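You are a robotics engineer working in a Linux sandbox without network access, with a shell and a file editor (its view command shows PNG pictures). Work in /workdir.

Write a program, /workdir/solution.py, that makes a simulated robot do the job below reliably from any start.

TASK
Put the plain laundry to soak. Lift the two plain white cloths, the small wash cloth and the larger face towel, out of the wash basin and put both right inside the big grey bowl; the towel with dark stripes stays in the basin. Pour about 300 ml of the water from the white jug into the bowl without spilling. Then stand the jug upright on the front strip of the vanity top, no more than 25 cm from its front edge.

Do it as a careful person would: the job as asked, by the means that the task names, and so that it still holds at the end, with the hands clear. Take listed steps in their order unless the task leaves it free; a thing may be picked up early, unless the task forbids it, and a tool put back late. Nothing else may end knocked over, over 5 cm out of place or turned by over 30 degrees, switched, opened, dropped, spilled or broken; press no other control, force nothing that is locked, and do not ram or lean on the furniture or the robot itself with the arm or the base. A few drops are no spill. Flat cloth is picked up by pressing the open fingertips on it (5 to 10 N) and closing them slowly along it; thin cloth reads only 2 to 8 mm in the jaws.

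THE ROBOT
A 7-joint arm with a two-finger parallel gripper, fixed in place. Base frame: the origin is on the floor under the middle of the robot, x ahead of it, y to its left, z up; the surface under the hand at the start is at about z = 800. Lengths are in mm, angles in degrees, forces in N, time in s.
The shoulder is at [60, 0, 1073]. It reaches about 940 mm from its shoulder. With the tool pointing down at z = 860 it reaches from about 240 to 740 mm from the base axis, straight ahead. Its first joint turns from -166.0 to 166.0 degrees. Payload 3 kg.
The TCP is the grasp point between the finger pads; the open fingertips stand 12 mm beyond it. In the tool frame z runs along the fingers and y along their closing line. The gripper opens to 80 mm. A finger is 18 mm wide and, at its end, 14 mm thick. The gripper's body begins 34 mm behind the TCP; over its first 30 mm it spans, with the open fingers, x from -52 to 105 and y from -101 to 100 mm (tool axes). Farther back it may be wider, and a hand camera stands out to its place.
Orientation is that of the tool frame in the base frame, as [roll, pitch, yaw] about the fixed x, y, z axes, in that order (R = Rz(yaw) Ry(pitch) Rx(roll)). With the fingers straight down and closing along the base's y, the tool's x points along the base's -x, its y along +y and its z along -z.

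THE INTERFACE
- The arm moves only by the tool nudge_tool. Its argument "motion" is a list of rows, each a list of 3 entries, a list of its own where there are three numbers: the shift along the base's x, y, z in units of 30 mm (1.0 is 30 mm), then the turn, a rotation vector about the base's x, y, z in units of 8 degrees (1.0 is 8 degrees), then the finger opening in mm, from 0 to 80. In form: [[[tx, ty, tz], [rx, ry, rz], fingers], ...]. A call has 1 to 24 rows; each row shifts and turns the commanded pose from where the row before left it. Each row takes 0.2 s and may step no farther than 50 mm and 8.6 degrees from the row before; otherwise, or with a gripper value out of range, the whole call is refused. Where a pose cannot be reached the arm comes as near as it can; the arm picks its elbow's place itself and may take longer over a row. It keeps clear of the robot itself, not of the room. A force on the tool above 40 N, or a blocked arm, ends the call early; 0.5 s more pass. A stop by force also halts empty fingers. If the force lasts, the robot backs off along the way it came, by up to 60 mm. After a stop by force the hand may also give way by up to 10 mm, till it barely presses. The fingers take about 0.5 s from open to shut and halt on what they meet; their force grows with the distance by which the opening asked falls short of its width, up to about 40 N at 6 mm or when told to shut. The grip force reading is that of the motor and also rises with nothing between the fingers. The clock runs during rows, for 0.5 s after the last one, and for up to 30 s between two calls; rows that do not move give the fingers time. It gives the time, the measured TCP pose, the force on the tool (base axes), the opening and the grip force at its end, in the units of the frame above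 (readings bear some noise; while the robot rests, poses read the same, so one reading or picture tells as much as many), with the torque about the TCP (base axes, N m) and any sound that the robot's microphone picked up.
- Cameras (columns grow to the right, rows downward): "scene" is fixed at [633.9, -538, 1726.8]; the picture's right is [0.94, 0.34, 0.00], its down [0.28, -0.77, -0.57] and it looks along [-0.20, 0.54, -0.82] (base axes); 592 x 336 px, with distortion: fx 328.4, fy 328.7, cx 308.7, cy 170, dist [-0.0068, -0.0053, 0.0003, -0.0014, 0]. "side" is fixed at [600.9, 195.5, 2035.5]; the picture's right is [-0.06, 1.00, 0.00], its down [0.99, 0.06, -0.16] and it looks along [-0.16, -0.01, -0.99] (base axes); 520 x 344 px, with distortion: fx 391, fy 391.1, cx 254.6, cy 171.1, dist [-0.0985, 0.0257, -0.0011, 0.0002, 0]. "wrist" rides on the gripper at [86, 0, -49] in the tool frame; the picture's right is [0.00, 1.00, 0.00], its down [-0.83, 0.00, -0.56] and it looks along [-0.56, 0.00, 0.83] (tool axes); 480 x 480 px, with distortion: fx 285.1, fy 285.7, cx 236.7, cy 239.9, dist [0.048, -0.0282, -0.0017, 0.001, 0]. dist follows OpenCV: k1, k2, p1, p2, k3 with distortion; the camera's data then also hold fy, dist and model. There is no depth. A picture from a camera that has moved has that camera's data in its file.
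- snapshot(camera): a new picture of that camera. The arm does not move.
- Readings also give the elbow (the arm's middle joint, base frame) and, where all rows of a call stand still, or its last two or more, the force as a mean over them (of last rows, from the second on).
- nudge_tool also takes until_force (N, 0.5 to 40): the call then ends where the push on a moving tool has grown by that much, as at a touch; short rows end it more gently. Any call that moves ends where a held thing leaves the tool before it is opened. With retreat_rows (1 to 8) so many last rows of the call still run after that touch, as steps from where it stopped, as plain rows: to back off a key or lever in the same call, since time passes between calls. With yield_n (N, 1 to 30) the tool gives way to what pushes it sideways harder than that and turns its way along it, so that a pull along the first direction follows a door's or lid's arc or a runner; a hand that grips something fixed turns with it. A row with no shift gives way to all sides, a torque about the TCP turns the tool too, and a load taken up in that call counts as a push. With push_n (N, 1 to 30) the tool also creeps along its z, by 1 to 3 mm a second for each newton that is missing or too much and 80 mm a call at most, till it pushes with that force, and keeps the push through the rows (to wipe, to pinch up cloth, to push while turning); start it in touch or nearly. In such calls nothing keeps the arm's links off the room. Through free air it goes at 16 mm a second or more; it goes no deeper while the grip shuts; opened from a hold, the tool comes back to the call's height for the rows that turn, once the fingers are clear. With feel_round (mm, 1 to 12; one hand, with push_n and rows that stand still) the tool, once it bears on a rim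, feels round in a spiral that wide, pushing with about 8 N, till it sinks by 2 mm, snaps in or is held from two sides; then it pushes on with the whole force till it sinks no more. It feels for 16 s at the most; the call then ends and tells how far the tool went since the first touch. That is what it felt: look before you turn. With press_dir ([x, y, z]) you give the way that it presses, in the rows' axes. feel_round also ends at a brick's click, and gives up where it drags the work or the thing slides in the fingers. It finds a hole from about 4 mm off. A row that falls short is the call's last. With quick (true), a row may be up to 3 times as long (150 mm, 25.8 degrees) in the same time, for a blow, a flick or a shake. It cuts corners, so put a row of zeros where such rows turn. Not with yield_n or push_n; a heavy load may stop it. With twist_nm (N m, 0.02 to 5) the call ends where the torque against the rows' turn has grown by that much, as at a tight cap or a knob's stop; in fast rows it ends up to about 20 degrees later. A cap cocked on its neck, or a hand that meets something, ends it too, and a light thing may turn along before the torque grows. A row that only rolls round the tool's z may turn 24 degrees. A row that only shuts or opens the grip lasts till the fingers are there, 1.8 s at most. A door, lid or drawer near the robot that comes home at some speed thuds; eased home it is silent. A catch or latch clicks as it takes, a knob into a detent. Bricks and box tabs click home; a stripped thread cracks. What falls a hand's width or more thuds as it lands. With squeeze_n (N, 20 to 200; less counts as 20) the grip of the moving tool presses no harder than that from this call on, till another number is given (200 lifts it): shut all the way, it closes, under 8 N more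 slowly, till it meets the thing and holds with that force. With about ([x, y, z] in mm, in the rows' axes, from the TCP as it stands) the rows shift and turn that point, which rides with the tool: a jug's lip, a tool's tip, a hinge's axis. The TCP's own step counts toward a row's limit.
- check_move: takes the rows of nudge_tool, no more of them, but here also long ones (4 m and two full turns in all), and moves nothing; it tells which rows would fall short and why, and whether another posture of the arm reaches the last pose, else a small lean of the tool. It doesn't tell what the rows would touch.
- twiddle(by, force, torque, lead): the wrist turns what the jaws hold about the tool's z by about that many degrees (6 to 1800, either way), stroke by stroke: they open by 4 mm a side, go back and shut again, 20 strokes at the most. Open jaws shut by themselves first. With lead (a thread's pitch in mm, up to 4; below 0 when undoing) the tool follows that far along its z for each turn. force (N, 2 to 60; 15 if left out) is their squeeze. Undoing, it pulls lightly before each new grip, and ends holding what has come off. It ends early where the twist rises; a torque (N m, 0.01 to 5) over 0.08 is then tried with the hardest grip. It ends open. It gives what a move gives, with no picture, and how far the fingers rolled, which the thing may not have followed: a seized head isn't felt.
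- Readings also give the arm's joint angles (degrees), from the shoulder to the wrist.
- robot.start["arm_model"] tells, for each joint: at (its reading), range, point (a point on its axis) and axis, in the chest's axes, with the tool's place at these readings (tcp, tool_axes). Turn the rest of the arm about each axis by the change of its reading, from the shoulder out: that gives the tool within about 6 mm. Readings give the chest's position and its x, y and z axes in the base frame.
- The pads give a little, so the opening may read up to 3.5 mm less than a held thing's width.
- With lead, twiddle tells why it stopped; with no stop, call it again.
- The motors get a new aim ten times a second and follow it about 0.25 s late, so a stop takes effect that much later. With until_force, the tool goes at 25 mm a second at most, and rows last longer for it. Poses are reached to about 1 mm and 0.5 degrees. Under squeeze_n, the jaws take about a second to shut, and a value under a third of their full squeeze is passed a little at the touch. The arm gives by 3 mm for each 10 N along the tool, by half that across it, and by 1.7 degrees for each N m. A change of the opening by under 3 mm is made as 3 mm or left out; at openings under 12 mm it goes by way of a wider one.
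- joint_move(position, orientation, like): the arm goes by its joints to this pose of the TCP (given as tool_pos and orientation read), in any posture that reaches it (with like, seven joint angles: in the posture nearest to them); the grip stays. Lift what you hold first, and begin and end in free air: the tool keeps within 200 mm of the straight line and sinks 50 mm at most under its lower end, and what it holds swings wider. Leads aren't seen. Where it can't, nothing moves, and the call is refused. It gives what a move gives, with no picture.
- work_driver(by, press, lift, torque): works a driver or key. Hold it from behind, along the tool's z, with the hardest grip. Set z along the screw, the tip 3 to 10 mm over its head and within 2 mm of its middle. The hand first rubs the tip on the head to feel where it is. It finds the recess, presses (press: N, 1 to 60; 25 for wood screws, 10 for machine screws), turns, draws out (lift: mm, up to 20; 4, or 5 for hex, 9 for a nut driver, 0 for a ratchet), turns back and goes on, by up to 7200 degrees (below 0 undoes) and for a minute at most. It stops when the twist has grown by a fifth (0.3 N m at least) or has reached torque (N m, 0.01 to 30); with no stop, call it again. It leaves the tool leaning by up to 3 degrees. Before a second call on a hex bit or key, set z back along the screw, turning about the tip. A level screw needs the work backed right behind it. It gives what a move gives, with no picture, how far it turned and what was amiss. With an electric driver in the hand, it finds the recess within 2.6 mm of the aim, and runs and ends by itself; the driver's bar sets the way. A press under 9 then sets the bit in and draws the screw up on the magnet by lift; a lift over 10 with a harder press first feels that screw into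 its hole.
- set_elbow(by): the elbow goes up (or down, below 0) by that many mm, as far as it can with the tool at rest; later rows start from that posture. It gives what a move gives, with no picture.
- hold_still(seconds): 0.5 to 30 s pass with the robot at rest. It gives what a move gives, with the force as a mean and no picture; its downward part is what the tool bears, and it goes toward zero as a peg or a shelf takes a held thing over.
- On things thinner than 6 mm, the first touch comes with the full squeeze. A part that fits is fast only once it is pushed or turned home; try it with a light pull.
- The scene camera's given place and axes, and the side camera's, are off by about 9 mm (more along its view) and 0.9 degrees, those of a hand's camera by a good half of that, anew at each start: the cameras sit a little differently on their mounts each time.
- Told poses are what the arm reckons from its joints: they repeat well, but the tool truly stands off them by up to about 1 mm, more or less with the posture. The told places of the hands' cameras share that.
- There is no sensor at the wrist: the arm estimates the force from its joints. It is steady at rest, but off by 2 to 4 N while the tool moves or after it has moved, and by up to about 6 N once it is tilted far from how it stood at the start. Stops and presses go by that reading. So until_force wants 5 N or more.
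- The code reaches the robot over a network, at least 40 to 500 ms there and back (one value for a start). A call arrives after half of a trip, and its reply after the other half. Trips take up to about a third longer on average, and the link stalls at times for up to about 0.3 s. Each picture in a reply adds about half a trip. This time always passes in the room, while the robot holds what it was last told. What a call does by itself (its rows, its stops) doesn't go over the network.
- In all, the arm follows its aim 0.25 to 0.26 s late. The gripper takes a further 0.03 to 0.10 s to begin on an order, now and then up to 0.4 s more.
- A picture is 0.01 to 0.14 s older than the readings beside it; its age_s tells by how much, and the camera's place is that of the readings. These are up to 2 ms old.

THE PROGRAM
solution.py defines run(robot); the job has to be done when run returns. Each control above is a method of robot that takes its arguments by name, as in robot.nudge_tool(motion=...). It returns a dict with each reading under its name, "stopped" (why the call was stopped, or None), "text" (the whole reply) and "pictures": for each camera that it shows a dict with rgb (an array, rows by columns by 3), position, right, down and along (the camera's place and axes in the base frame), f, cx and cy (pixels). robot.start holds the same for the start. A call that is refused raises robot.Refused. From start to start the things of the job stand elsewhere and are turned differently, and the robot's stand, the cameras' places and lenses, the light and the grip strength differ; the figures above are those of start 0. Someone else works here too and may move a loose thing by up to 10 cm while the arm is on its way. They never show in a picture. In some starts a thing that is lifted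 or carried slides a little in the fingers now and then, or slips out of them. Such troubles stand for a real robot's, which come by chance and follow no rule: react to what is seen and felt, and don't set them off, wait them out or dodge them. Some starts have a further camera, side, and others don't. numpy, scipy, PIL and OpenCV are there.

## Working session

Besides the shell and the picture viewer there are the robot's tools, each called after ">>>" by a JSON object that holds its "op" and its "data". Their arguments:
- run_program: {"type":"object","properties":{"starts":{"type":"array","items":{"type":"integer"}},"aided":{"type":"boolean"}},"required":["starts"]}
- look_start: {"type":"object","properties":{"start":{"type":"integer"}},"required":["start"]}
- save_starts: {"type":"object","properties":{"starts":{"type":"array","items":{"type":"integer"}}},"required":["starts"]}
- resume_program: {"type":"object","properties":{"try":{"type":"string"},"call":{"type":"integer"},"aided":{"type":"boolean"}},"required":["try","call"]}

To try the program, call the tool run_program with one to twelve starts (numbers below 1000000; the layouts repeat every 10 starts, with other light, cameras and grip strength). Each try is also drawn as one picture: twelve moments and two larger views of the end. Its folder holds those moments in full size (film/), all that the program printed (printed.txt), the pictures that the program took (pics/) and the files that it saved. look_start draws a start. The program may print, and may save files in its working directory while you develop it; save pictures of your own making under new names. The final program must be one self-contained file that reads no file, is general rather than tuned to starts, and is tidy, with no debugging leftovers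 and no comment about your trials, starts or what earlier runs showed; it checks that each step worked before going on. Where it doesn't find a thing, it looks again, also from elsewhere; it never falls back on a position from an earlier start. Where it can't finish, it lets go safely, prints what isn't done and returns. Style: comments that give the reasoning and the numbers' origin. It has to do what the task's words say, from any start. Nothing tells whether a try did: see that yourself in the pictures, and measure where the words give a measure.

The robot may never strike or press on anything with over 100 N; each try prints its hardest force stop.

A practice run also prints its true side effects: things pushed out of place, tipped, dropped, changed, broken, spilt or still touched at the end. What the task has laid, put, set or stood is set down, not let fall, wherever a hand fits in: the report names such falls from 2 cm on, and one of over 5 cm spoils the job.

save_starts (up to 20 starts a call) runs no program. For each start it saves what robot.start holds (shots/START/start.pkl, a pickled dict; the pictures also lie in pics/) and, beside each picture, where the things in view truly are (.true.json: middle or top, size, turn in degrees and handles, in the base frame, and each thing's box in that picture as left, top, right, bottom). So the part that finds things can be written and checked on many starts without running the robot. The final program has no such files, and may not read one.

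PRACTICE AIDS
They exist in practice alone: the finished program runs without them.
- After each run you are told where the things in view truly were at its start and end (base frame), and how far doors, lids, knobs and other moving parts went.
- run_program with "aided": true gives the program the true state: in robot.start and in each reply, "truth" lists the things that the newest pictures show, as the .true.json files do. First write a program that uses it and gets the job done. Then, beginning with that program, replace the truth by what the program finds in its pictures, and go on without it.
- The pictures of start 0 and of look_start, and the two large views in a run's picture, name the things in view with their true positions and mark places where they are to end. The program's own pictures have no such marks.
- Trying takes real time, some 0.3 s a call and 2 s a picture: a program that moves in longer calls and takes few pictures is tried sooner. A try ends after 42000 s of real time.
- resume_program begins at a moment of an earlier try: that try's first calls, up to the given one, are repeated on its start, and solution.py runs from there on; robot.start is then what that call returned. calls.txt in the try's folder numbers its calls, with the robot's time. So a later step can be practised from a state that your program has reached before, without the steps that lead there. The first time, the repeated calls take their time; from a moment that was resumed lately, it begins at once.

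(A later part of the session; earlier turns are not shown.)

View /workdir/runs/035_start110/film.png

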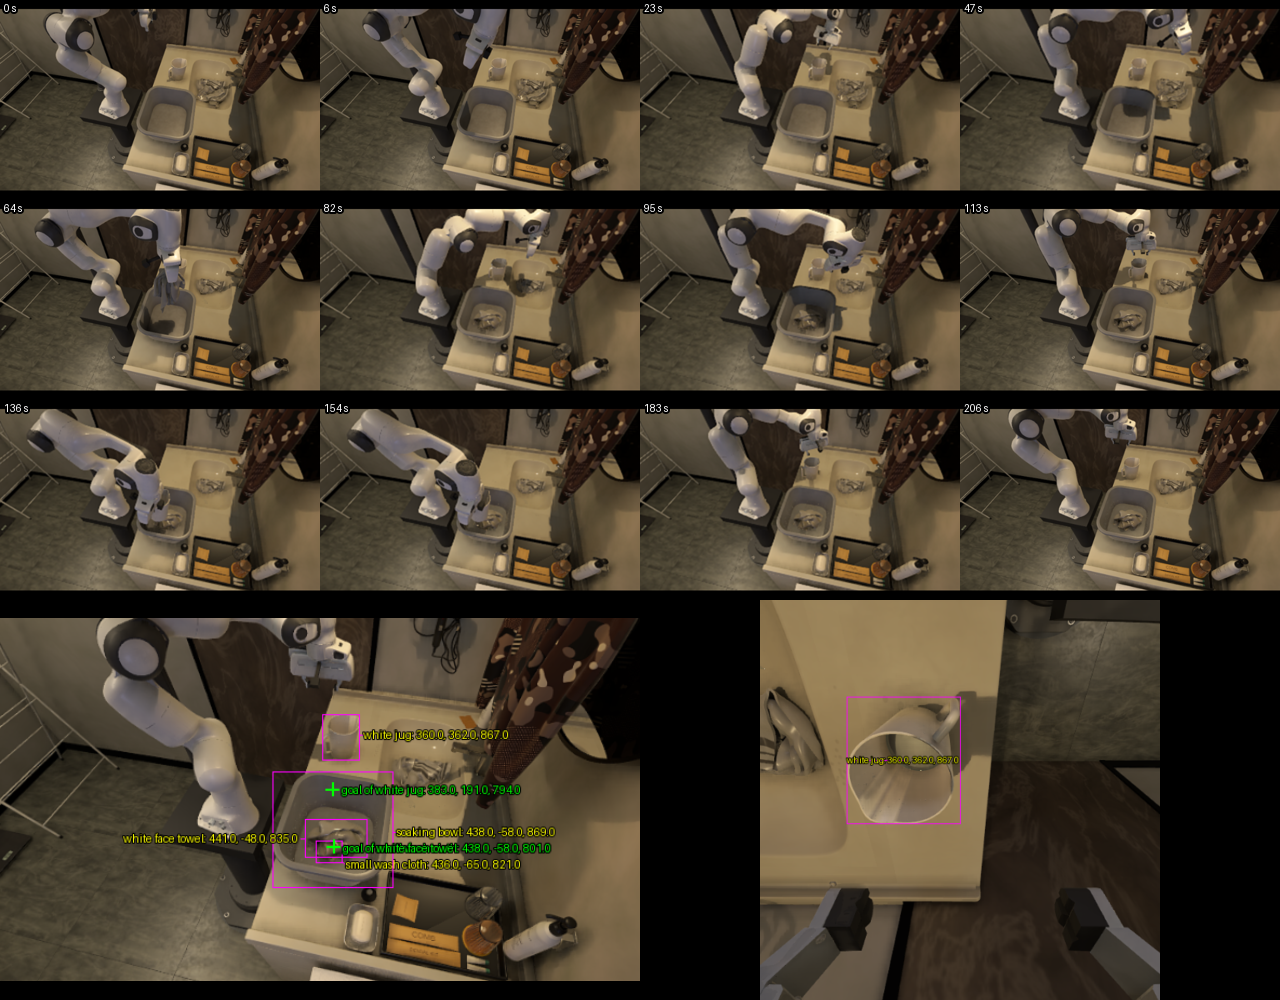

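```bash
cd /workdir && python - <<'EOF'
from PIL import Image
for name,ss in (('a',[111,112,113]),('b',[114,115,116]),('c',[117,118,119])):
    im=Image.new('RGB',(1280,400*len(ss)))
    for i,s in enumerate(ss):
        f=Image.open(f'runs/035_start{s}/film.png')
        im.paste(f.crop((0,600,1280,1000)),(0,400*i))
    im.save(f'view/end035{name}.png')
EOF
head -c 1500 runs/035_start117/calls.txt; echo; for s in 110 111 112 113 114 115 116 117 118 119; do echo $s $(cat runs/035_start$s/printed.txt | wc -l); done
```

```text
1 0.1 s snapshot
2 2.1 s nudge_tool
3 2.2 s snapshot
4 2.5 s snapshot
5 6.2 s nudge_tool
6 6.3 s snapshot
7 7.9 s joint_move
8 11.4 s nudge_tool
9 11.5 s snapshot
10 14.7 s nudge_tool
11 14.8 s snapshot
12 16.7 s nudge_tool
13 16.7 s snapshot
14 20.6 s nudge_tool
15 20.7 s snapshot
16 24.8 s nudge_tool
17 24.9 s snapshot
18 32.6 s nudge_tool
19 32.7 s snapshot
20 34.0 s nudge_tool
21 34.0 s snapshot
22 36.1 s nudge_tool
23 36.2 s snapshot
24 37.6 s nudge_tool
25 37.7 s snapshot
26 46.7 s nudge_tool
27 47.5 s nudge_tool
28 47.5 s snapshot
29 49.0 s nudge_tool
30 52.1 s nudge_tool
31 52.2 s snapshot
32 54.2 s nudge_tool
33 55.4 s nudge_tool
34 55.4 s snapshot
35 56.5 s snapshot
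36 59.7 s nudge_tool
37 59.8 s snapshot
38 61.5 s nudge_tool
39 63.7 s nudge_tool
40 64.7 s nudge_tool
41 66.3 s nudge_tool
42 71.7 s nudge_tool
43 72.7 s nudge_tool
44 72.8 s snapshot
45 74.5 s joint_move
46 78.3 s nudge_tool
47 78.4 s snapshot
48 83.5 s nudge_tool
49 87.9 s nudge_tool
50 89.5 s nudge_tool
51 91.4 s nudge_tool
52 95.8 s nudge_tool
53 97.4 s hold_still
54 100.2 s nudge_tool
55 100.3 s snapshot
56 103.6 s nudge_tool
57 105.1 s nudge_tool
58 106.3 s nudge_tool
59 108.5 s nudge_tool
60 111.9 s nudge_tool
61 112.0 s snapshot
62 114.1 s nudge_tool
63 114.1 s snapshot
64 115.4 s nudge_tool
65 115.5 s snapshot
66 116.9 s nudge_tool
67 117.0 s snapshot
68 118.4 s nudge_tool
69 118.4 s snapshot
70 125.8 s nudge_tool
71 130.0 s nudge_tool
72 131.7 s nudge_tool
73 134.4 s nudge_tool
74 139.2 s nudg
110 2
111 2
112 2
113 2
114 2
115 2
116 2
117 2
118 2
119 2
```

View /workdir/view/end035a.png

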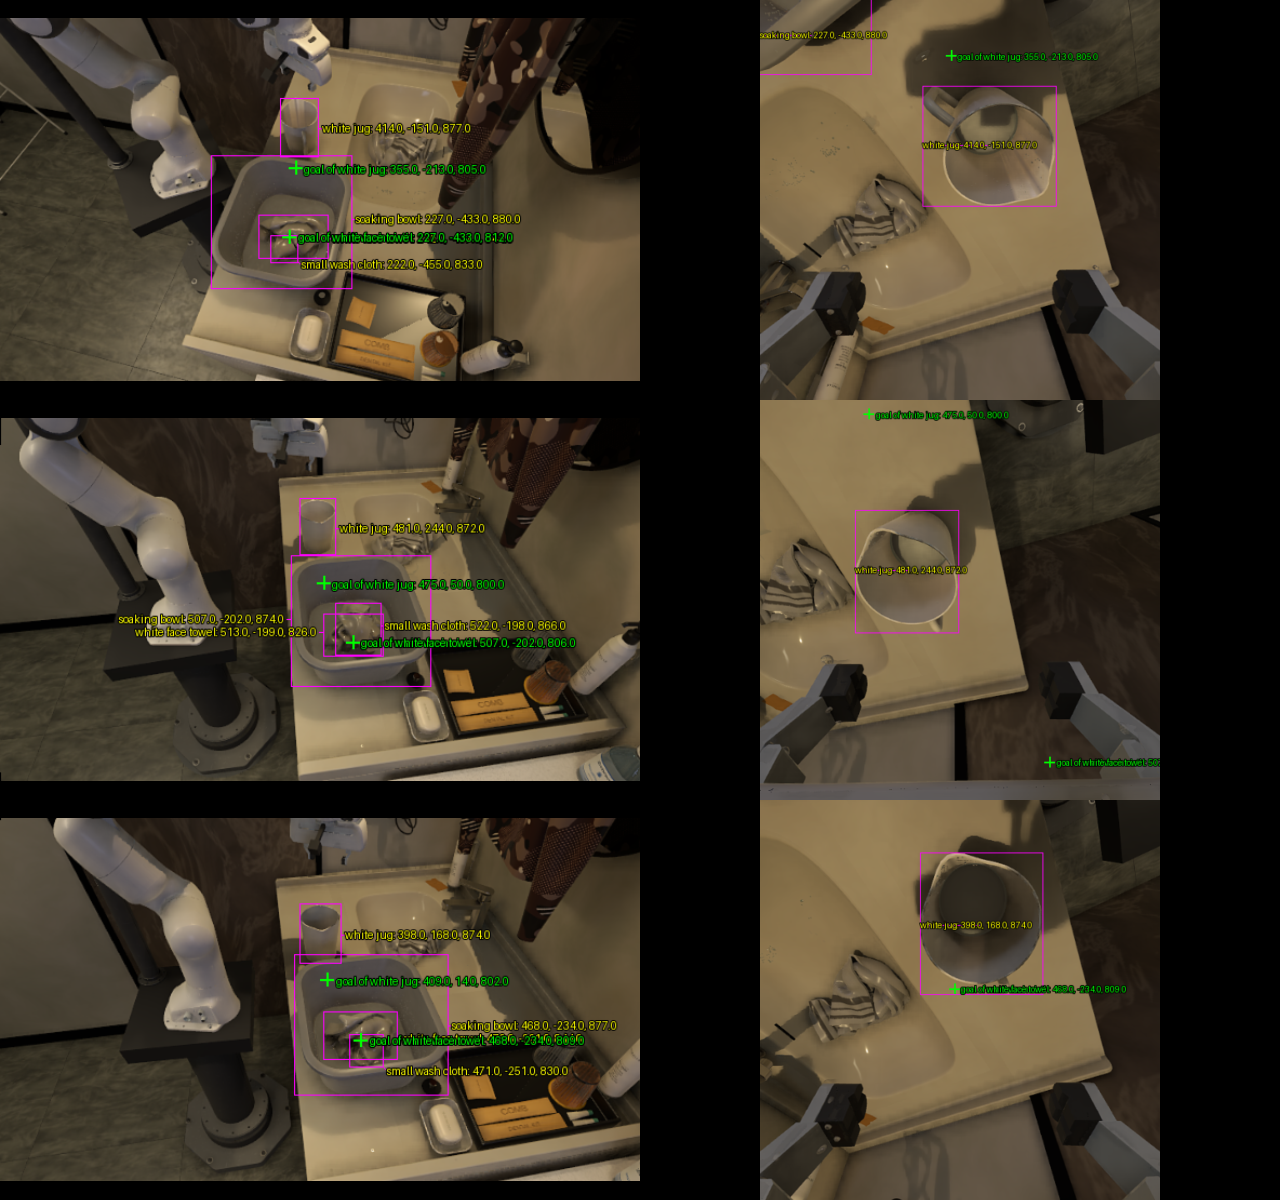

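View /workdir/view/end035b.png

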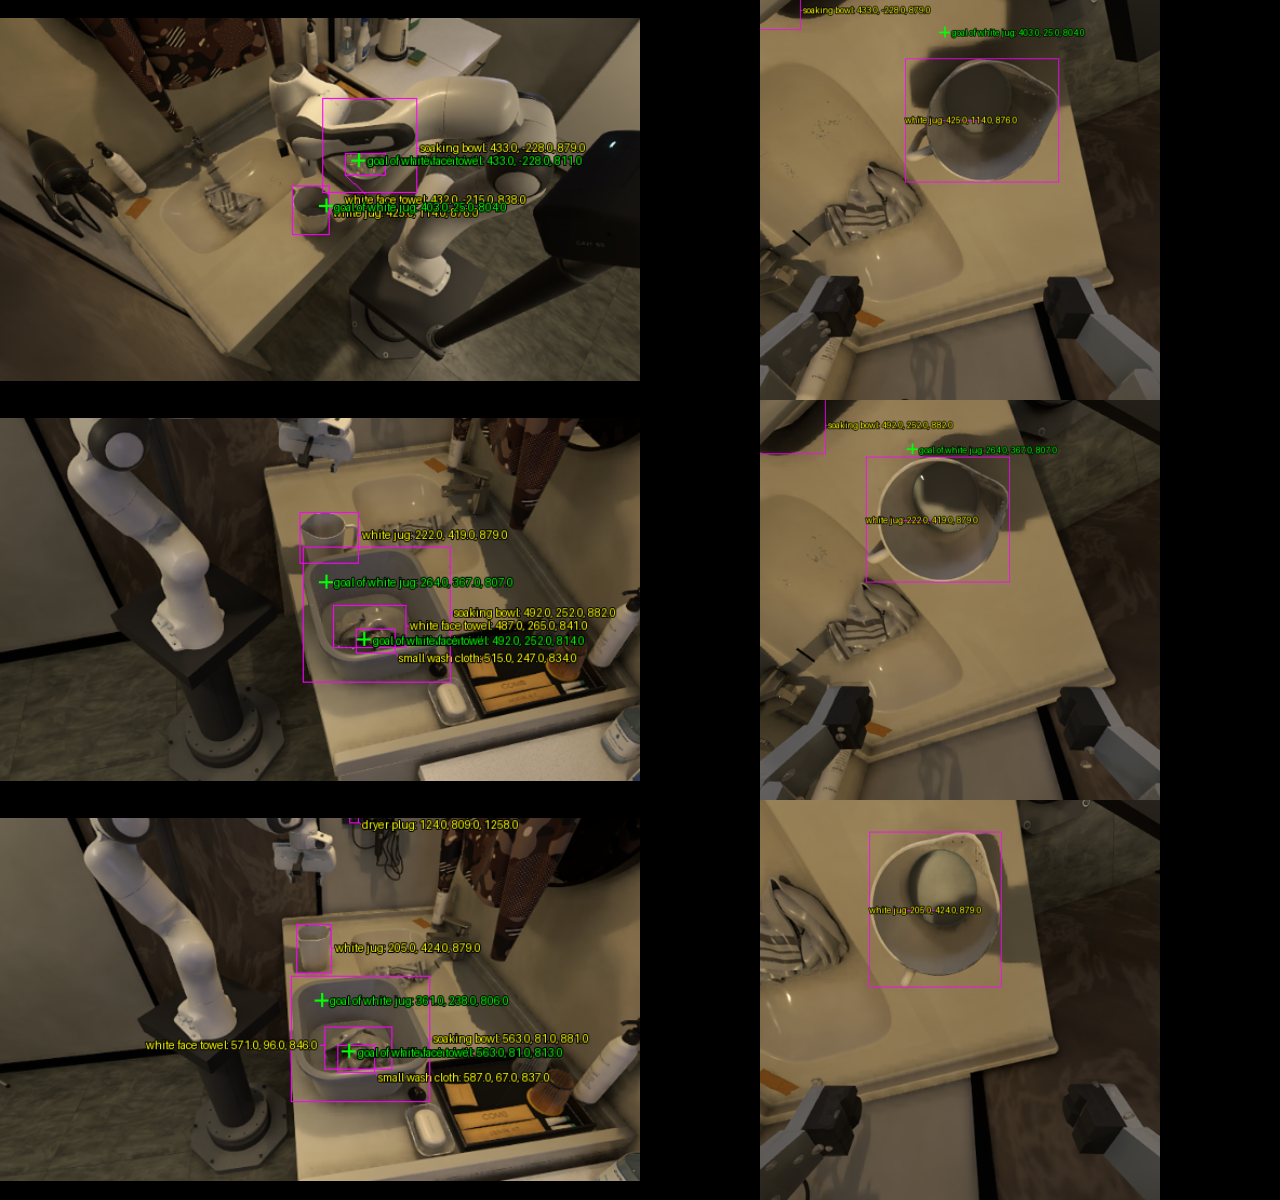

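View /workdir/view/end035c.png

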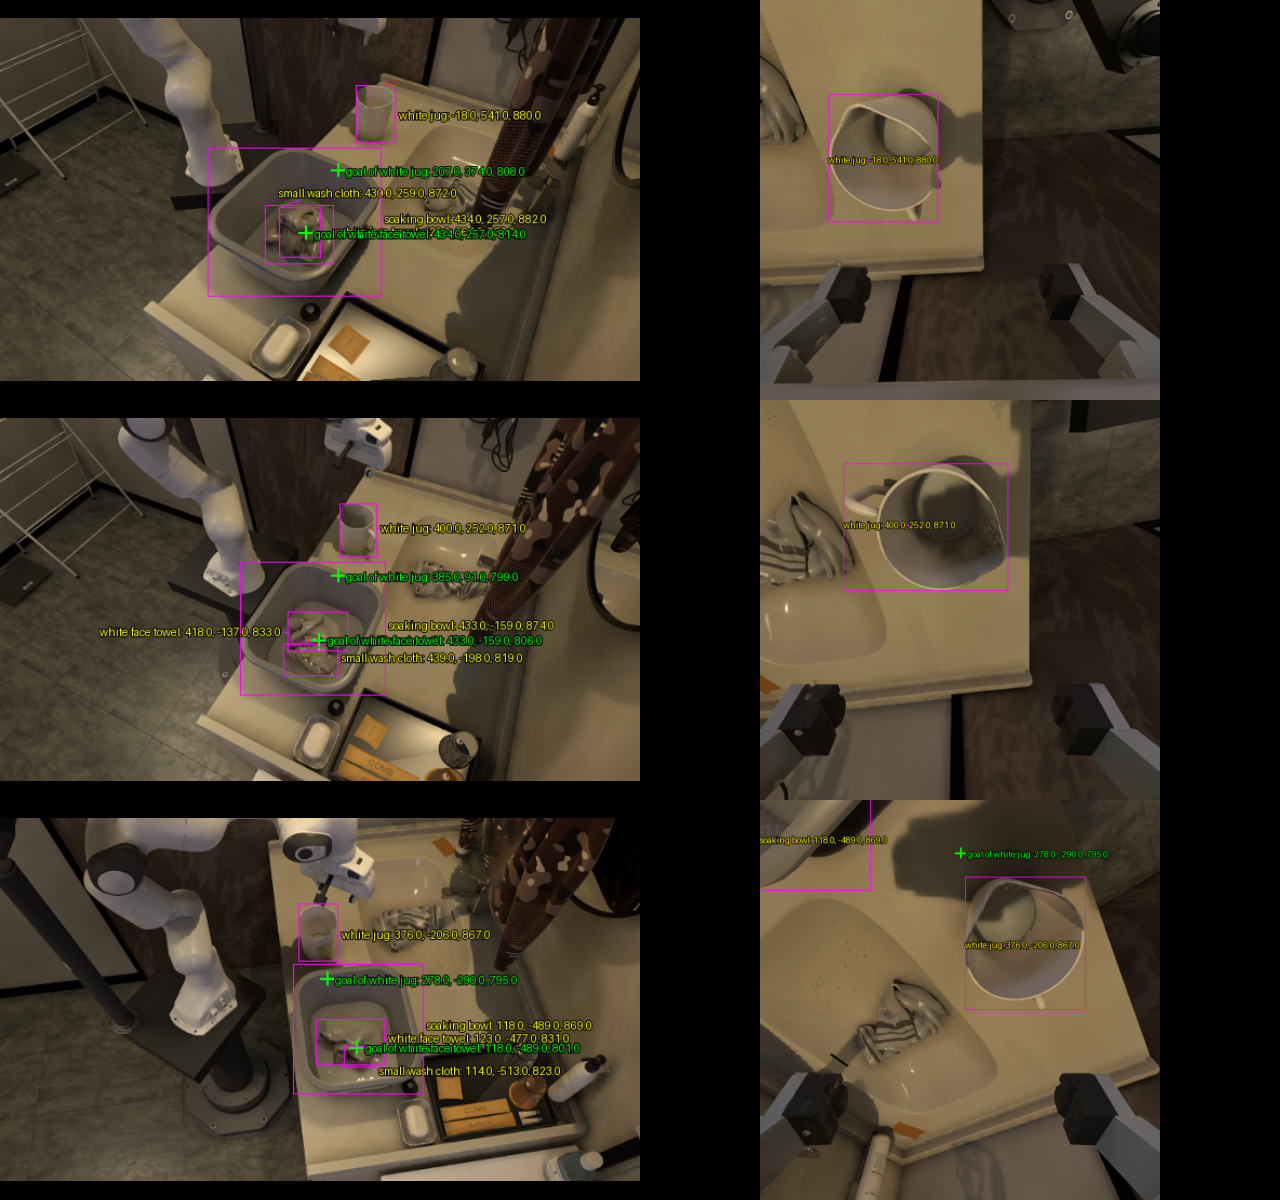

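```bash
cd /workdir && sed -n 520,1000p solution.py
```

```text
def stripe_contrast(light):
    """At each cell, the least contrast within three dark bars, 30 mm long and about 17 mm
    apart, at their best turn. Creases are dark too, but never so evenly spaced and straight."""
    def shifted(image, mm, angle):
        dx, dy, _ = ring(mm / CELL, angle)
        return cv2.warpAffine(image, np.float32([[1, 0, dy], [0, 1, dx]]), image.shape[::-1],
                              borderMode=cv2.BORDER_REPLICATE)

    best = np.zeros_like(light)
    for period, angle in product((15.0, 17.5, 20.0), range(0, 180, 10)):
        a, ab, b, bc, c = [shifted(light, period * k / 2, angle) for k in range(-2, 3)]
        bars = np.min([ab - a, ab - b, bc - b, bc - c], 0)
        best = np.maximum(best, np.min([shifted(bars, along, angle + 90)
                                        for along in range(-15, 16, 5)], 0))
    return best


class Heap:
    """The cloth on a stretch of the vanity, as maps over a grid xy in the vanity frame:
    cloth (where there is some), thick (its height over the bare ground) and top (its surface)."""

    def __init__(self, views, room, xy, highest):
        self.views, self.frame, self.xy = views, room.vanity, xy
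        bare = into_base(room.vanity, at_height(xy, vanity_height(xy)))
        points = relief(views, bare, highest)
        thick = np.zeros(xy.shape[:2])
        np.maximum.at(thick, self.cells(points), points[:, 2] - room.ground(points))
        # Smooth faces between the folds give no points: bridge them, up to 20 mm wide.
        thick = ndimage.median_filter(ndimage.grey_closing(thick, 7), 5)
        # Crumpled cloth is over 10 mm high and 20 mm wide, and covers 15 cm2 at least.
        solid = ndimage.binary_opening(ndimage.binary_fill_holes(thick > 10), iterations=3)
        labels, _ = ndimage.label(solid & room.open_to_view(bare))
        self.cloth = (labels > 0) & (np.bincount(labels.ravel())[labels] * CELL ** 2 > 1500)
        self.thick = blur(thick * self.cloth, 1.5)
        self.top = at_height(bare[..., :2], room.ground(bare) + self.thick)

    def cells(self, points):
        index = np.round((into_frame(self.frame, points)[..., :2] - self.xy[0, 0]) / CELL)
        return tuple(np.moveaxis(np.clip(index, 0, np.array(self.xy.shape[:2]) - 1), -1, 0)
                     .astype(int))

    def away_from(self, place):
        return np.linalg.norm(self.top[..., :2] - place[:2], axis=-1)

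    def stripes(self):
        """The middle of the dark stripes, or None. Their contrast is 0.2, a crease's 0.07."""
        surface = self.top.copy()
        surface[..., 2] = blur(surface[..., 2], 3.0)
        contrast = np.median([stripe_contrast(view.at_points(surface)[0].mean(-1))
                              for view in self.views], axis=0) * self.cloth
        if contrast.max() < 0.14:
            return None
        peak = self.top[np.unravel_index(contrast.argmax(), contrast.shape)]
        return self.top[(contrast > 0.6 * contrast.max()) & (self.away_from(peak) < 80)].mean(0)

    def best_hold(self, region):
        """Where to pinch the largest piece of cloth within a region; None if there is none.
        That is at its thickest, where the uppermost cloth lies, and near its middle, so that the
        cloth hangs short."""
        labels, _ = ndimage.label(ndimage.binary_opening(self.cloth & region, iterations=5))
        piece = (labels > 0) & (labels == np.bincount(labels[labels > 0], minlength=1).argmax())
        if piece.sum() * CELL ** 2 < LEAST_PIECE:
            return None
        middle = np.average(self.top[piece], axis=0, weights=self.thick[piece])
        worth = np.where(piece, blur(self.thick, 4.0) - 0.25 * self.away_from(middle), -np.inf)
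        return self.top[np.unravel_index(worth.argmax(), worth.shape)]

    def over_rim(self, bowl):
        """The middle of a stretch of the bowl's rim that cloth hangs over, or None. A bare rim
        shows edges that run along it, of strength 0.6 to 0.9; folds give 0.3 at the most."""
        line = bowl_outline(BOWL_RIM / 2)
        across = np.gradient(line, axis=0)[:, ::-1] * [0.5, -0.5]
        band = into_base(bowl, at_height(line + np.arange(-18, 19, 3)[:, None, None] * across,
                                         BOWL_HEIGHT))
        along = edge_field(self.views, band).real[2:-2]
        along[along == 0] = 0.8         # behind the fingers in all views
        along = ndimage.gaussian_filter1d(along.mean(0), 8, mode="wrap")
        if along.min() > 0.42:
            return None
        middle = ndimage.gaussian_filter1d(along, 20, mode="wrap").argmin()
        return self.top[self.cells(band[len(band) // 2, middle])]


# ------------------------------------------------------------------------------------------
# The room as an obstacle, and the arm
# ------------------------------------------------------------------------------------------

class Room:
    """Where things have been found to be; None for what has not been found yet."""

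    def __init__(self):
        self.top = TOP_GUESS
        self.vanity = self.bowl = self.jug = None
        xy = grid(BASIN_MIDDLE, BASIN_HALF + 10, 4.0).reshape(-1, 2)
        self.basin = cKDTree(at_height(xy, vanity_height(xy)))

    def ground(self, points):
        """Height of the bare basin, top or bowl under points. The bowl's rim is taken 15 mm
        wider to each side, as that is how far an edge spreads in a height map."""
        out = outside_bowl(self.bowl, points)
        bowl = np.clip(BOWL_HEIGHT + (out + BOWL_RIM + 15) / BOWL_SLOPE, 3, BOWL_HEIGHT)
        return self.top + np.where(out < 15, bowl,
                                   vanity_height(into_frame(self.vanity, points)[..., :2]))

    def open_to_view(self, points):
        """Whether points of the vanity lie clear of the jug, the tap and the tray."""
        xy = into_frame(self.vanity, points)[..., :2]
        clear = (xy[..., 0] > 15) & (np.linalg.norm((points - self.jug[:3, 3])[..., :2], axis=-1)
                                     > HANDLE_OUT + 25)
        for low, high in KEEP_OUT[KEEP_OUT[:, 0, 2] < 0][..., :2]:
            clear &= box_distance(xy - (low + high) / 2, (high - low) / 2) > 10
        return clear

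    def distance(self, points, with_jug=True):
        """From each point to the nearest thing; below zero inside one."""
        height = points[..., 2] - self.top
        if self.vanity is None or self.bowl is None:
            return height - BOWL_HEIGHT         # unsurveyed: keep above all that stands there
        local = into_frame(self.vanity, points)
        nearest = np.where(local[..., 0] < 0, np.hypot(local[..., 0], np.maximum(height, 0)),
                           height)
        sunk = (basin_radius(local[..., :2]) < 1) & (height < 100)
        nearest[sunk] = self.basin.query(local[sunk])[0] * np.sign(
            height[sunk] - vanity_height(local[sunk][:, :2]))
        others = [box_distance(local - (low + high) / 2, (high - low) / 2)
                  for low, high in KEEP_OUT]
        out = outside_bowl(self.bowl, points)
        inside = -out - BOWL_RIM - BOWL_SLOPE * np.maximum(BOWL_HEIGHT - height, 0)
        others.append(np.hypot(np.maximum(np.maximum(out, inside), 0),
                               np.maximum(height - BOWL_HEIGHT, 0)))
        if self.jug is None:
            others.append(height - JUG_HEIGHT)
        elif with_jug:
            x, y, _ = np.moveaxis(into_frame(self.jug, points), -1, 0)
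            beside = np.min([np.hypot(x - middle, y) - radius for middle, radius in
                             ((0, 61), (45, 27), (-80, 20))], axis=0)   # body, spout, handle
            others.append(np.hypot(np.maximum(beside, 0), np.maximum(height - JUG_HEIGHT, 0)))
        return np.min([nearest] + others, axis=0)


def split_pose(matrix):
    """Place, lean of the fingers from straight down, and spin about them.

    The last joint lets the hand spin from -119 to 209 degrees against the arm's own direction.
    Counting the spin within that span makes every interpolation go the way round that is open.
    """
    lean = Rotation.align_vectors([matrix[:3, 2]], [[0, 0, -1]])[0]
    middle = heading(matrix[:3, 3] - 200 * matrix[:3, 2]) + 45
    spin = heading((lean.inv().as_matrix() @ matrix[:3, :3] @ DOWN)[:, 0])
    return np.r_[matrix[:3, 3], lean.as_rotvec(degrees=True), middle + wrapped(spin - middle)]


def between(a, b, mm=40.0, degrees=7.0, steps=None):
    """Poses on a straight way from a (left out) to b, in steps of no more than mm and degrees."""
    a, b = split_pose(a), split_pose(b)
    if steps is None:
        steps = int(max(np.linalg.norm((b - a)[:3]) / mm,
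                        np.linalg.norm((b - a)[3:]) / degrees)) + 1
    parts = a + (b - a) * np.linspace(0, 1, steps + 1)[1:, None]
    poses = np.tile(np.eye(4), (steps, 1, 1))
    poses[:, :3, 3] = parts[:, :3]
    poses[:, :3, :3] = (Rotation.from_rotvec(parts[:, 3:6], degrees=True).as_matrix()
                        @ turn("z", parts[:, 6:]) @ DOWN)
    return poses


def through(stops, **pace):
    return np.concatenate([between(a, b, **pace) for a, b in zip(stops, stops[1:])])


def leaning(towards, degrees, spin):
    """The hand's axes with its fingertips swung out from straight down towards a bearing."""
    return turn("z", towards) @ turn("y", -degrees) @ turn("z", spin - towards) @ DOWN


def look_pose(target, distance, yaw, slant, sideways=0.0):
    """The hand's pose at which its camera looks at target, slant degrees off straight down."""
    axes = turn("z", yaw) @ turn("x", sideways) @ turn("y", CAMERA_LEAN - slant) @ DOWN
    camera = target - distance * axes @ turn("y", -CAMERA_LEAN)[:, 2]
    return pose(camera - axes @ CAMERA_PLACE, axes)


class ArmModel:
    """Foretells the arm's postures along a path. The controller takes the least joint
    motion for each small step; doing the same here matches it to about 2 degrees."""

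    # Balls that cover the links: joint that carries it, place from the shoulder with the arm
    # stretched straight up, radius.
    LINKS = np.array([
        [2, 0, 0, 230, 58], [2, 82, 45, 316, 62], [3, 82, -45, 316, 62], [3, 0, 0, 400, 62],
        [4, 0, 0, 475, 60], [4, 0, 50, 520, 50], [4, 0, 80, 565, 36], [4, 0, 88, 605, 36],
        [4, 0, 93, 645, 40], [4, 0, 70, 700, 62], [5, 0, 0, 700, 56], [5, -85, 0, 670, 58],
        [5, -85, 0, 720, 56], [6, -88, 0, 780, 50]], float)
    # The same for the gripper's body, the camera and its bracket, in the tool frame.
    HAND = np.array([[x, y, z, 12] for x in (-40, 20) for y in (-89, -45, 0, 45, 89)
                     for z in (-46, -90)]
                    + [[86, -10, -58, 25], [86, 10, -58, 25], [60, 0, -85, 25]], float)

    def __init__(self, start):
        model = start["arm_model"]
        chest = pose(start["chest position"], np.array(start["chest axes"]).T)
        self.at, self.range = np.array(model["at"]), np.array(model["range"])
        self.points = into_base(chest, model["point"])
        self.axes = np.array(model["axis"]) @ chest[:3, :3].T
        self.axes /= np.linalg.norm(self.axes, axis=1)[:, None]
        self.tool = chest @ pose(model["tcp"], np.array(model["tool_axes"]).T)
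        carriers = self.LINKS[:, 0].astype(int)
        upright = self.moves(np.zeros((1, 7)))[0][carriers]
        links = [into_frame(move, self.points[0] + ball[1:4])
                 for move, ball in zip(upright, self.LINKS)]
        self.balls = np.vstack([links, into_base(self.tool, self.HAND[:, :3])])
        self.carriers = np.r_[carriers, np.full(len(self.HAND), 6)]
        self.radii = np.r_[self.LINKS[:, 4], self.HAND[:, 3]]

    def moves(self, joints):
        """For each set of joint angles, how each link has moved from the start posture."""
        spins = self.axes * (joints - self.at)[..., None]
        moves = np.tile(np.eye(4), (len(joints), 7, 1, 1))
        moves[..., :3, :3] = Rotation.from_rotvec(
            spins.reshape(-1, 3), degrees=True).as_matrix().reshape(-1, 7, 3, 3)
        moves[..., :3, 3] = self.points - self.carried(moves, self.points)
        for joint in range(1, 7):
            moves[:, joint] = moves[:, joint - 1] @ moves[:, joint]
        return moves

    @staticmethod
    def carried(moves, points):
        return np.einsum("nkij,kj->nki", moves[..., :3, :3], points) + moves[..., :3, 3]

    def step(self, joints, goals):
        """One Newton step towards the goals, and how far off they were (m and rad)."""
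        moves = self.moves(joints)
        tool = moves[:, 6] @ self.tool
        twist = Rotation.from_matrix(goals[:, :3, :3] @ tool[:, :3, :3].swapaxes(1, 2))
        error = np.c_[(goals[:, :3, 3] - tool[:, :3, 3]) / 1000, twist.as_rotvec()]
        axes = np.einsum("nkij,kj->nki", moves[..., :3, :3], self.axes)
        levers = (tool[:, None, :3, 3] - self.carried(moves, self.points)) / 1000
        effect = np.concatenate([np.cross(axes, levers), axes], -1)
        damped = effect.swapaxes(1, 2) @ effect + 2e-4 * np.eye(6)
        change = (effect @ np.linalg.solve(damped, error[..., None]))[..., 0]
        return joints + np.clip(np.degrees(change), -20, 20), np.linalg.norm(error, axis=1)

    def gaps(self, joints, room, with_jug=True):
        """The gap between arm and room for each set of joint angles."""
        balls = self.carried(self.moves(joints)[:, self.carriers], self.balls)
        return (room.distance(balls, with_jug) - self.radii).min(-1)

    def rehearse(self, joints, paths, room, with_jug=True):
        """For paths of equal length: the degrees that the joints have to spare on each, and
        the gap between arm and room at each step."""
        paths = np.asarray(paths)
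        joints = np.tile(np.asarray(joints, float), (len(paths), 1))
        spare, gaps = np.full(len(paths), np.inf), []
        for goals in paths.swapaxes(0, 1):
            for _ in range(4):
                joints, miss = self.step(joints, goals)
            to_limit = np.minimum(joints - self.range[:, 0], self.range[:, 1] - joints).min(1)
            to_stretch = joints[:, 3] - 30      # at 27 degrees the elbow is fully stretched
            spare = np.minimum(spare, np.where(miss < 0.003, np.minimum(to_limit, to_stretch), -99))
            gaps.append(self.gaps(joints, room, with_jug))
        return spare, np.transpose(gaps)


class Arm:
    """Moves the hand through poses and keeps the latest readings."""

    def __init__(self, robot, room):
        self.robot, self.room = robot, room
        self.model = ArmModel(robot.start)
        self.reading = robot.start
        self.opening = 80.0
        self.mount, self.scene_mount = np.zeros(6), np.zeros(6)
        self.way_back = None            # stops that lead to where the held thing was taken

    @property
    def pose(self):
        return pose(self.reading["tool_pos"], turn("xyz", self.reading["orientation"]))

    @property
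    def width(self):
        return self.reading["width"]

    @property
    def holding(self):
        """Empty jaws shut to under 1 mm; thin cloth keeps them 2 mm apart, the jug's wall 4."""
        return self.opening == 0 and self.width > 1.0

    def bearing(self, place):
        """The direction in which a place lies from the shoulder."""
        return heading(place[:3] - self.model.points[0])

    def picture(self, camera="wrist"):
        picture = self.robot.snapshot(camera=camera)["pictures"][camera]
        mounts = {"wrist": self.mount, "scene": self.scene_mount, "side": np.zeros(6)}
        return View(picture, mounts[camera], camera == "wrist" and self.width > 60)

    def rehearse(self, plans, steps=8, with_jug=True):
        paths = [through([self.pose, *stops], steps=steps) for stops in plans]
        return self.model.rehearse(self.reading["joint angles"], paths, self.room, with_jug)

    def rate(self, plans, costs, with_jug=True):
        """Adds to the plans' costs for joints within 20 degrees of a limit and gaps under 25 mm;
        infinite for what the arm cannot follow. The way to the first stop is left to travel()."""
        spare, gaps = self.rehearse(plans, steps=6, with_jug=with_jug)
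        free = gaps[:, 5:].min(1)
        costs = costs + np.maximum(20 - spare, 0) + np.maximum(25 - free, 0) ** 2 / 8
        costs[(spare < 3) | (free < 4)] = np.inf
        return costs

    def choose(self, plans, costs, purpose, with_jug=True):
        """The index of the best plan."""
        costs = self.rate(plans, costs, with_jug)
        if np.isinf(costs.min()):
            raise GiveUp(f"the arm finds no free way to {purpose}")
        return costs.argmin()

    def move(self, stops, mm=40.0, degrees=7.0, **options):
        """Goes straight from stop to stop at mm and degrees a row (0.2 s); False if stopped."""
        poses = [self.pose, *through([self.pose, *stops], mm=mm, degrees=degrees)]
        rows = []
        for a, b in zip(poses, poses[1:]):
            spin = Rotation.from_matrix(b[:3, :3] @ a[:3, :3].T).as_rotvec(degrees=True)
            parts = int(np.linalg.norm(spin) / 8.4) + 1
            rows += [[((b - a)[:3, 3] / 30 / parts).tolist(), (spin / 8 / parts).tolist(),
                      self.opening]] * parts
        for first in range(0, len(rows), 24):
            self.reading = self.robot.nudge_tool(motion=rows[first:first + 24], **options)
            if self.reading["stopped"]:
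                return False
        return True

    def grip(self, opening, **options):
        self.opening = float(opening)
        self.reading = self.robot.nudge_tool(motion=[[[0, 0, 0], [0, 0, 0], self.opening]],
                                             **options)

    def at_ease(self, bearing):
        """A pose high over the top at which every joint is near the middle of its range."""
        return pose(ring(450.0, bearing, self.room.top + 330), leaning(0, 0, bearing + 45))

    def route(self, goal):
        """Stops that lead to goal through free air, straight or over a higher level, or None."""
        here = self.pose
        plans = [between(here, goal, steps=3)]
        for level in (max(here[2, 3], goal[2, 3]), self.room.top + 280, self.room.top + 400):
            plans.append([raised(p, max(level - p[2, 3], 0)) for p in (here, goal)] + [goal])
        plans.append([raised(here, max(self.room.top + 230 - here[2, 3], 0)),
                      self.at_ease(self.bearing((here + goal)[:, 3] / 2)), goal])
        spare, gaps = self.rehearse(plans, steps=12)
        for stops, degrees, free in zip(plans, spare, gaps):
            # Near something already, the way need only not lead nearer.
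            if degrees > 2 and free[-1] > 10 and free.min() > min(20, free[0] - 3, free[-1] - 3):
                return [goal] if stops is plans[0] else stops
        return None

    def travel(self, goal, **pace):
        """Goes to goal through free air; False if there is no way or it was not reached."""
        stops = self.route(goal)
        return stops is not None and self.move(stops, **pace) and gap(self.pose, goal)[0] < 10

    def look(self, target, distance, yaw, slant, sideways=0.0):
        """A picture of target from the place asked for or one near it; None if out of reach."""
        for swing, nearer in ((0, 1), (25, 1), (-25, 1), (0, 0.85), (50, 1), (-50, 1)):
            if self.travel(look_pose(target, distance * nearer, yaw + swing, slant, sideways)):
                view = self.picture()
                self.unwind()
                return view
        return None

    def unwind(self):
        """Going to and fro slowly winds joints 1 and 3 against each other, till one meets its
        limit. This takes the posture with the same hand pose and the elbow upright again."""
        joints = easy = np.array([self.reading["joint angles"]], float)
        if abs(joints[0, 2]) < 30:
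            return
        for keep in [0.7] * 40 + [1] * 3:
            easy, _ = self.model.step(easy * [1, 1, keep, 1, 1, 1, 1], self.pose[None])
        if self.model.gaps(np.linspace(joints[0], easy[0], 12), self.room).min() > 60:
            with suppress(self.robot.Refused):      # then it is tried again at the next look
                self.reading = self.robot.joint_move(
                    position=self.reading["tool_pos"], orientation=self.reading["orientation"],
                    like=easy[0].tolist())


# ------------------------------------------------------------------------------------------
# Step 1: survey
# ------------------------------------------------------------------------------------------

# Outline scores: things in plain view reach 0.7 to 0.9, clutter stays under 0.4.
FOUND = 0.5


def find_bowl(arm):
    """Looks down into the bowl, first where it was last seen. Gives that view."""
    room = arm.room

    def guesses():
        if room.bowl is not None:
            yield room.bowl[:3, 3]
        for camera in ("scene", "side"):
            if camera in arm.robot.start["pictures"]:
                score, bowl = match_bowl([arm.picture(camera)], [350, 0, room.top], 650)
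                if score > FOUND:
                    yield bowl[:3, 3]
        yield from ring(520.0, [0, -45, 45, -90, 90], room.top)     # sweep the whole reach

    for place in guesses():
        for _ in range(2):
            view = arm.look(place + [0, 0, 60], 520, arm.bearing(place), 15)
            score, bowl = match_bowl([view], place, 300) if view else (0, None)
            if score < FOUND:
                break
            if np.linalg.norm(bowl[:3, 3] - place) < 110:
                room.bowl = bowl
                return view
            place = bowl[:3, 3]             # seen at the picture's side: look straight at it
    raise GiveUp("the grey bowl was not found")


def aim_scene_camera(arm, view):
    """Corrects the fixed camera's aim so that it shows the bowl where the hand camera found it."""
    bowl = arm.room.bowl[:3, 3]
    for _ in range(3):
        score, seen = match_bowl([view], bowl, 110)
        if score < FOUND:
            return
        rays = into_frame(view.pose, np.array([seen[:3, 3], bowl]) + [0, 0, BOWL_HEIGHT])
        arm.scene_mount[3:] += np.degrees(np.cross(*rays) / np.linalg.norm(rays, axis=1).prod())
        view.remount(arm.scene_mount)


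def follow_bowl(arm):
    """Notes any move of the bowl, and tells whether there was one. It goes by the fixed camera,
    which is good to 10 mm, as a load blocks the view of the hand's."""
    room = arm.room
    score, now = match_bowl([arm.picture("scene")], room.bowl[:3, 3], 130)
    moved = score > 0.4 and flat_distance(now, room.bowl) > 15      # 0.4: the arm hides a part
    if moved:
        room.bowl = now
    return moved


def find_vanity(arm, views):
    """Looks along the top beside the bowl till front edge and basin are both seen."""
    room = arm.room
    for along in (430, 250, 650, -430):
        _, edge = match_front_edge(views, room.bowl)
        view = arm.look(into_base(edge, [330, along, 0]), 640, heading(edge[:, 0]), 25)
        if view:
            views.append(view)
            if place_vanity(room, views):
                return
    raise GiveUp("the vanity's front edge and basin were not found")


def place_vanity(room, views):
    length, edge = match_front_edge(views, room.bowl)
    score, vanity = match_basin(views[1:], edge)
    found = length > 400 and score > 0.2    # the basin's rim is faint, white on white
    if found:
        room.vanity = vanity
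    return found


def spot_jug(arm, view, near, reach):
    """The jug's foot if the view shows its rim over a free part of the top, else None.
    Till the camera is calibrated, its error and the top's add up to 25 mm in height."""
    room = arm.room

    def free(places):
        local = into_frame(room.vanity, places)[..., :2]
        return ((local[..., 0] > 0) & (basin_radius(local) > 1)
                & (outside_bowl(room.bowl, places) > 30))

    score, foot = max((match_jug([view], [*near[:2], room.top + off], reach, 2.0, free)
                       for off in ([0] if arm.mount.any() else range(-24, 25, 8))),
                      key=lambda match: match[0])
    return foot if score > FOUND else None


def search_jug(arm):
```

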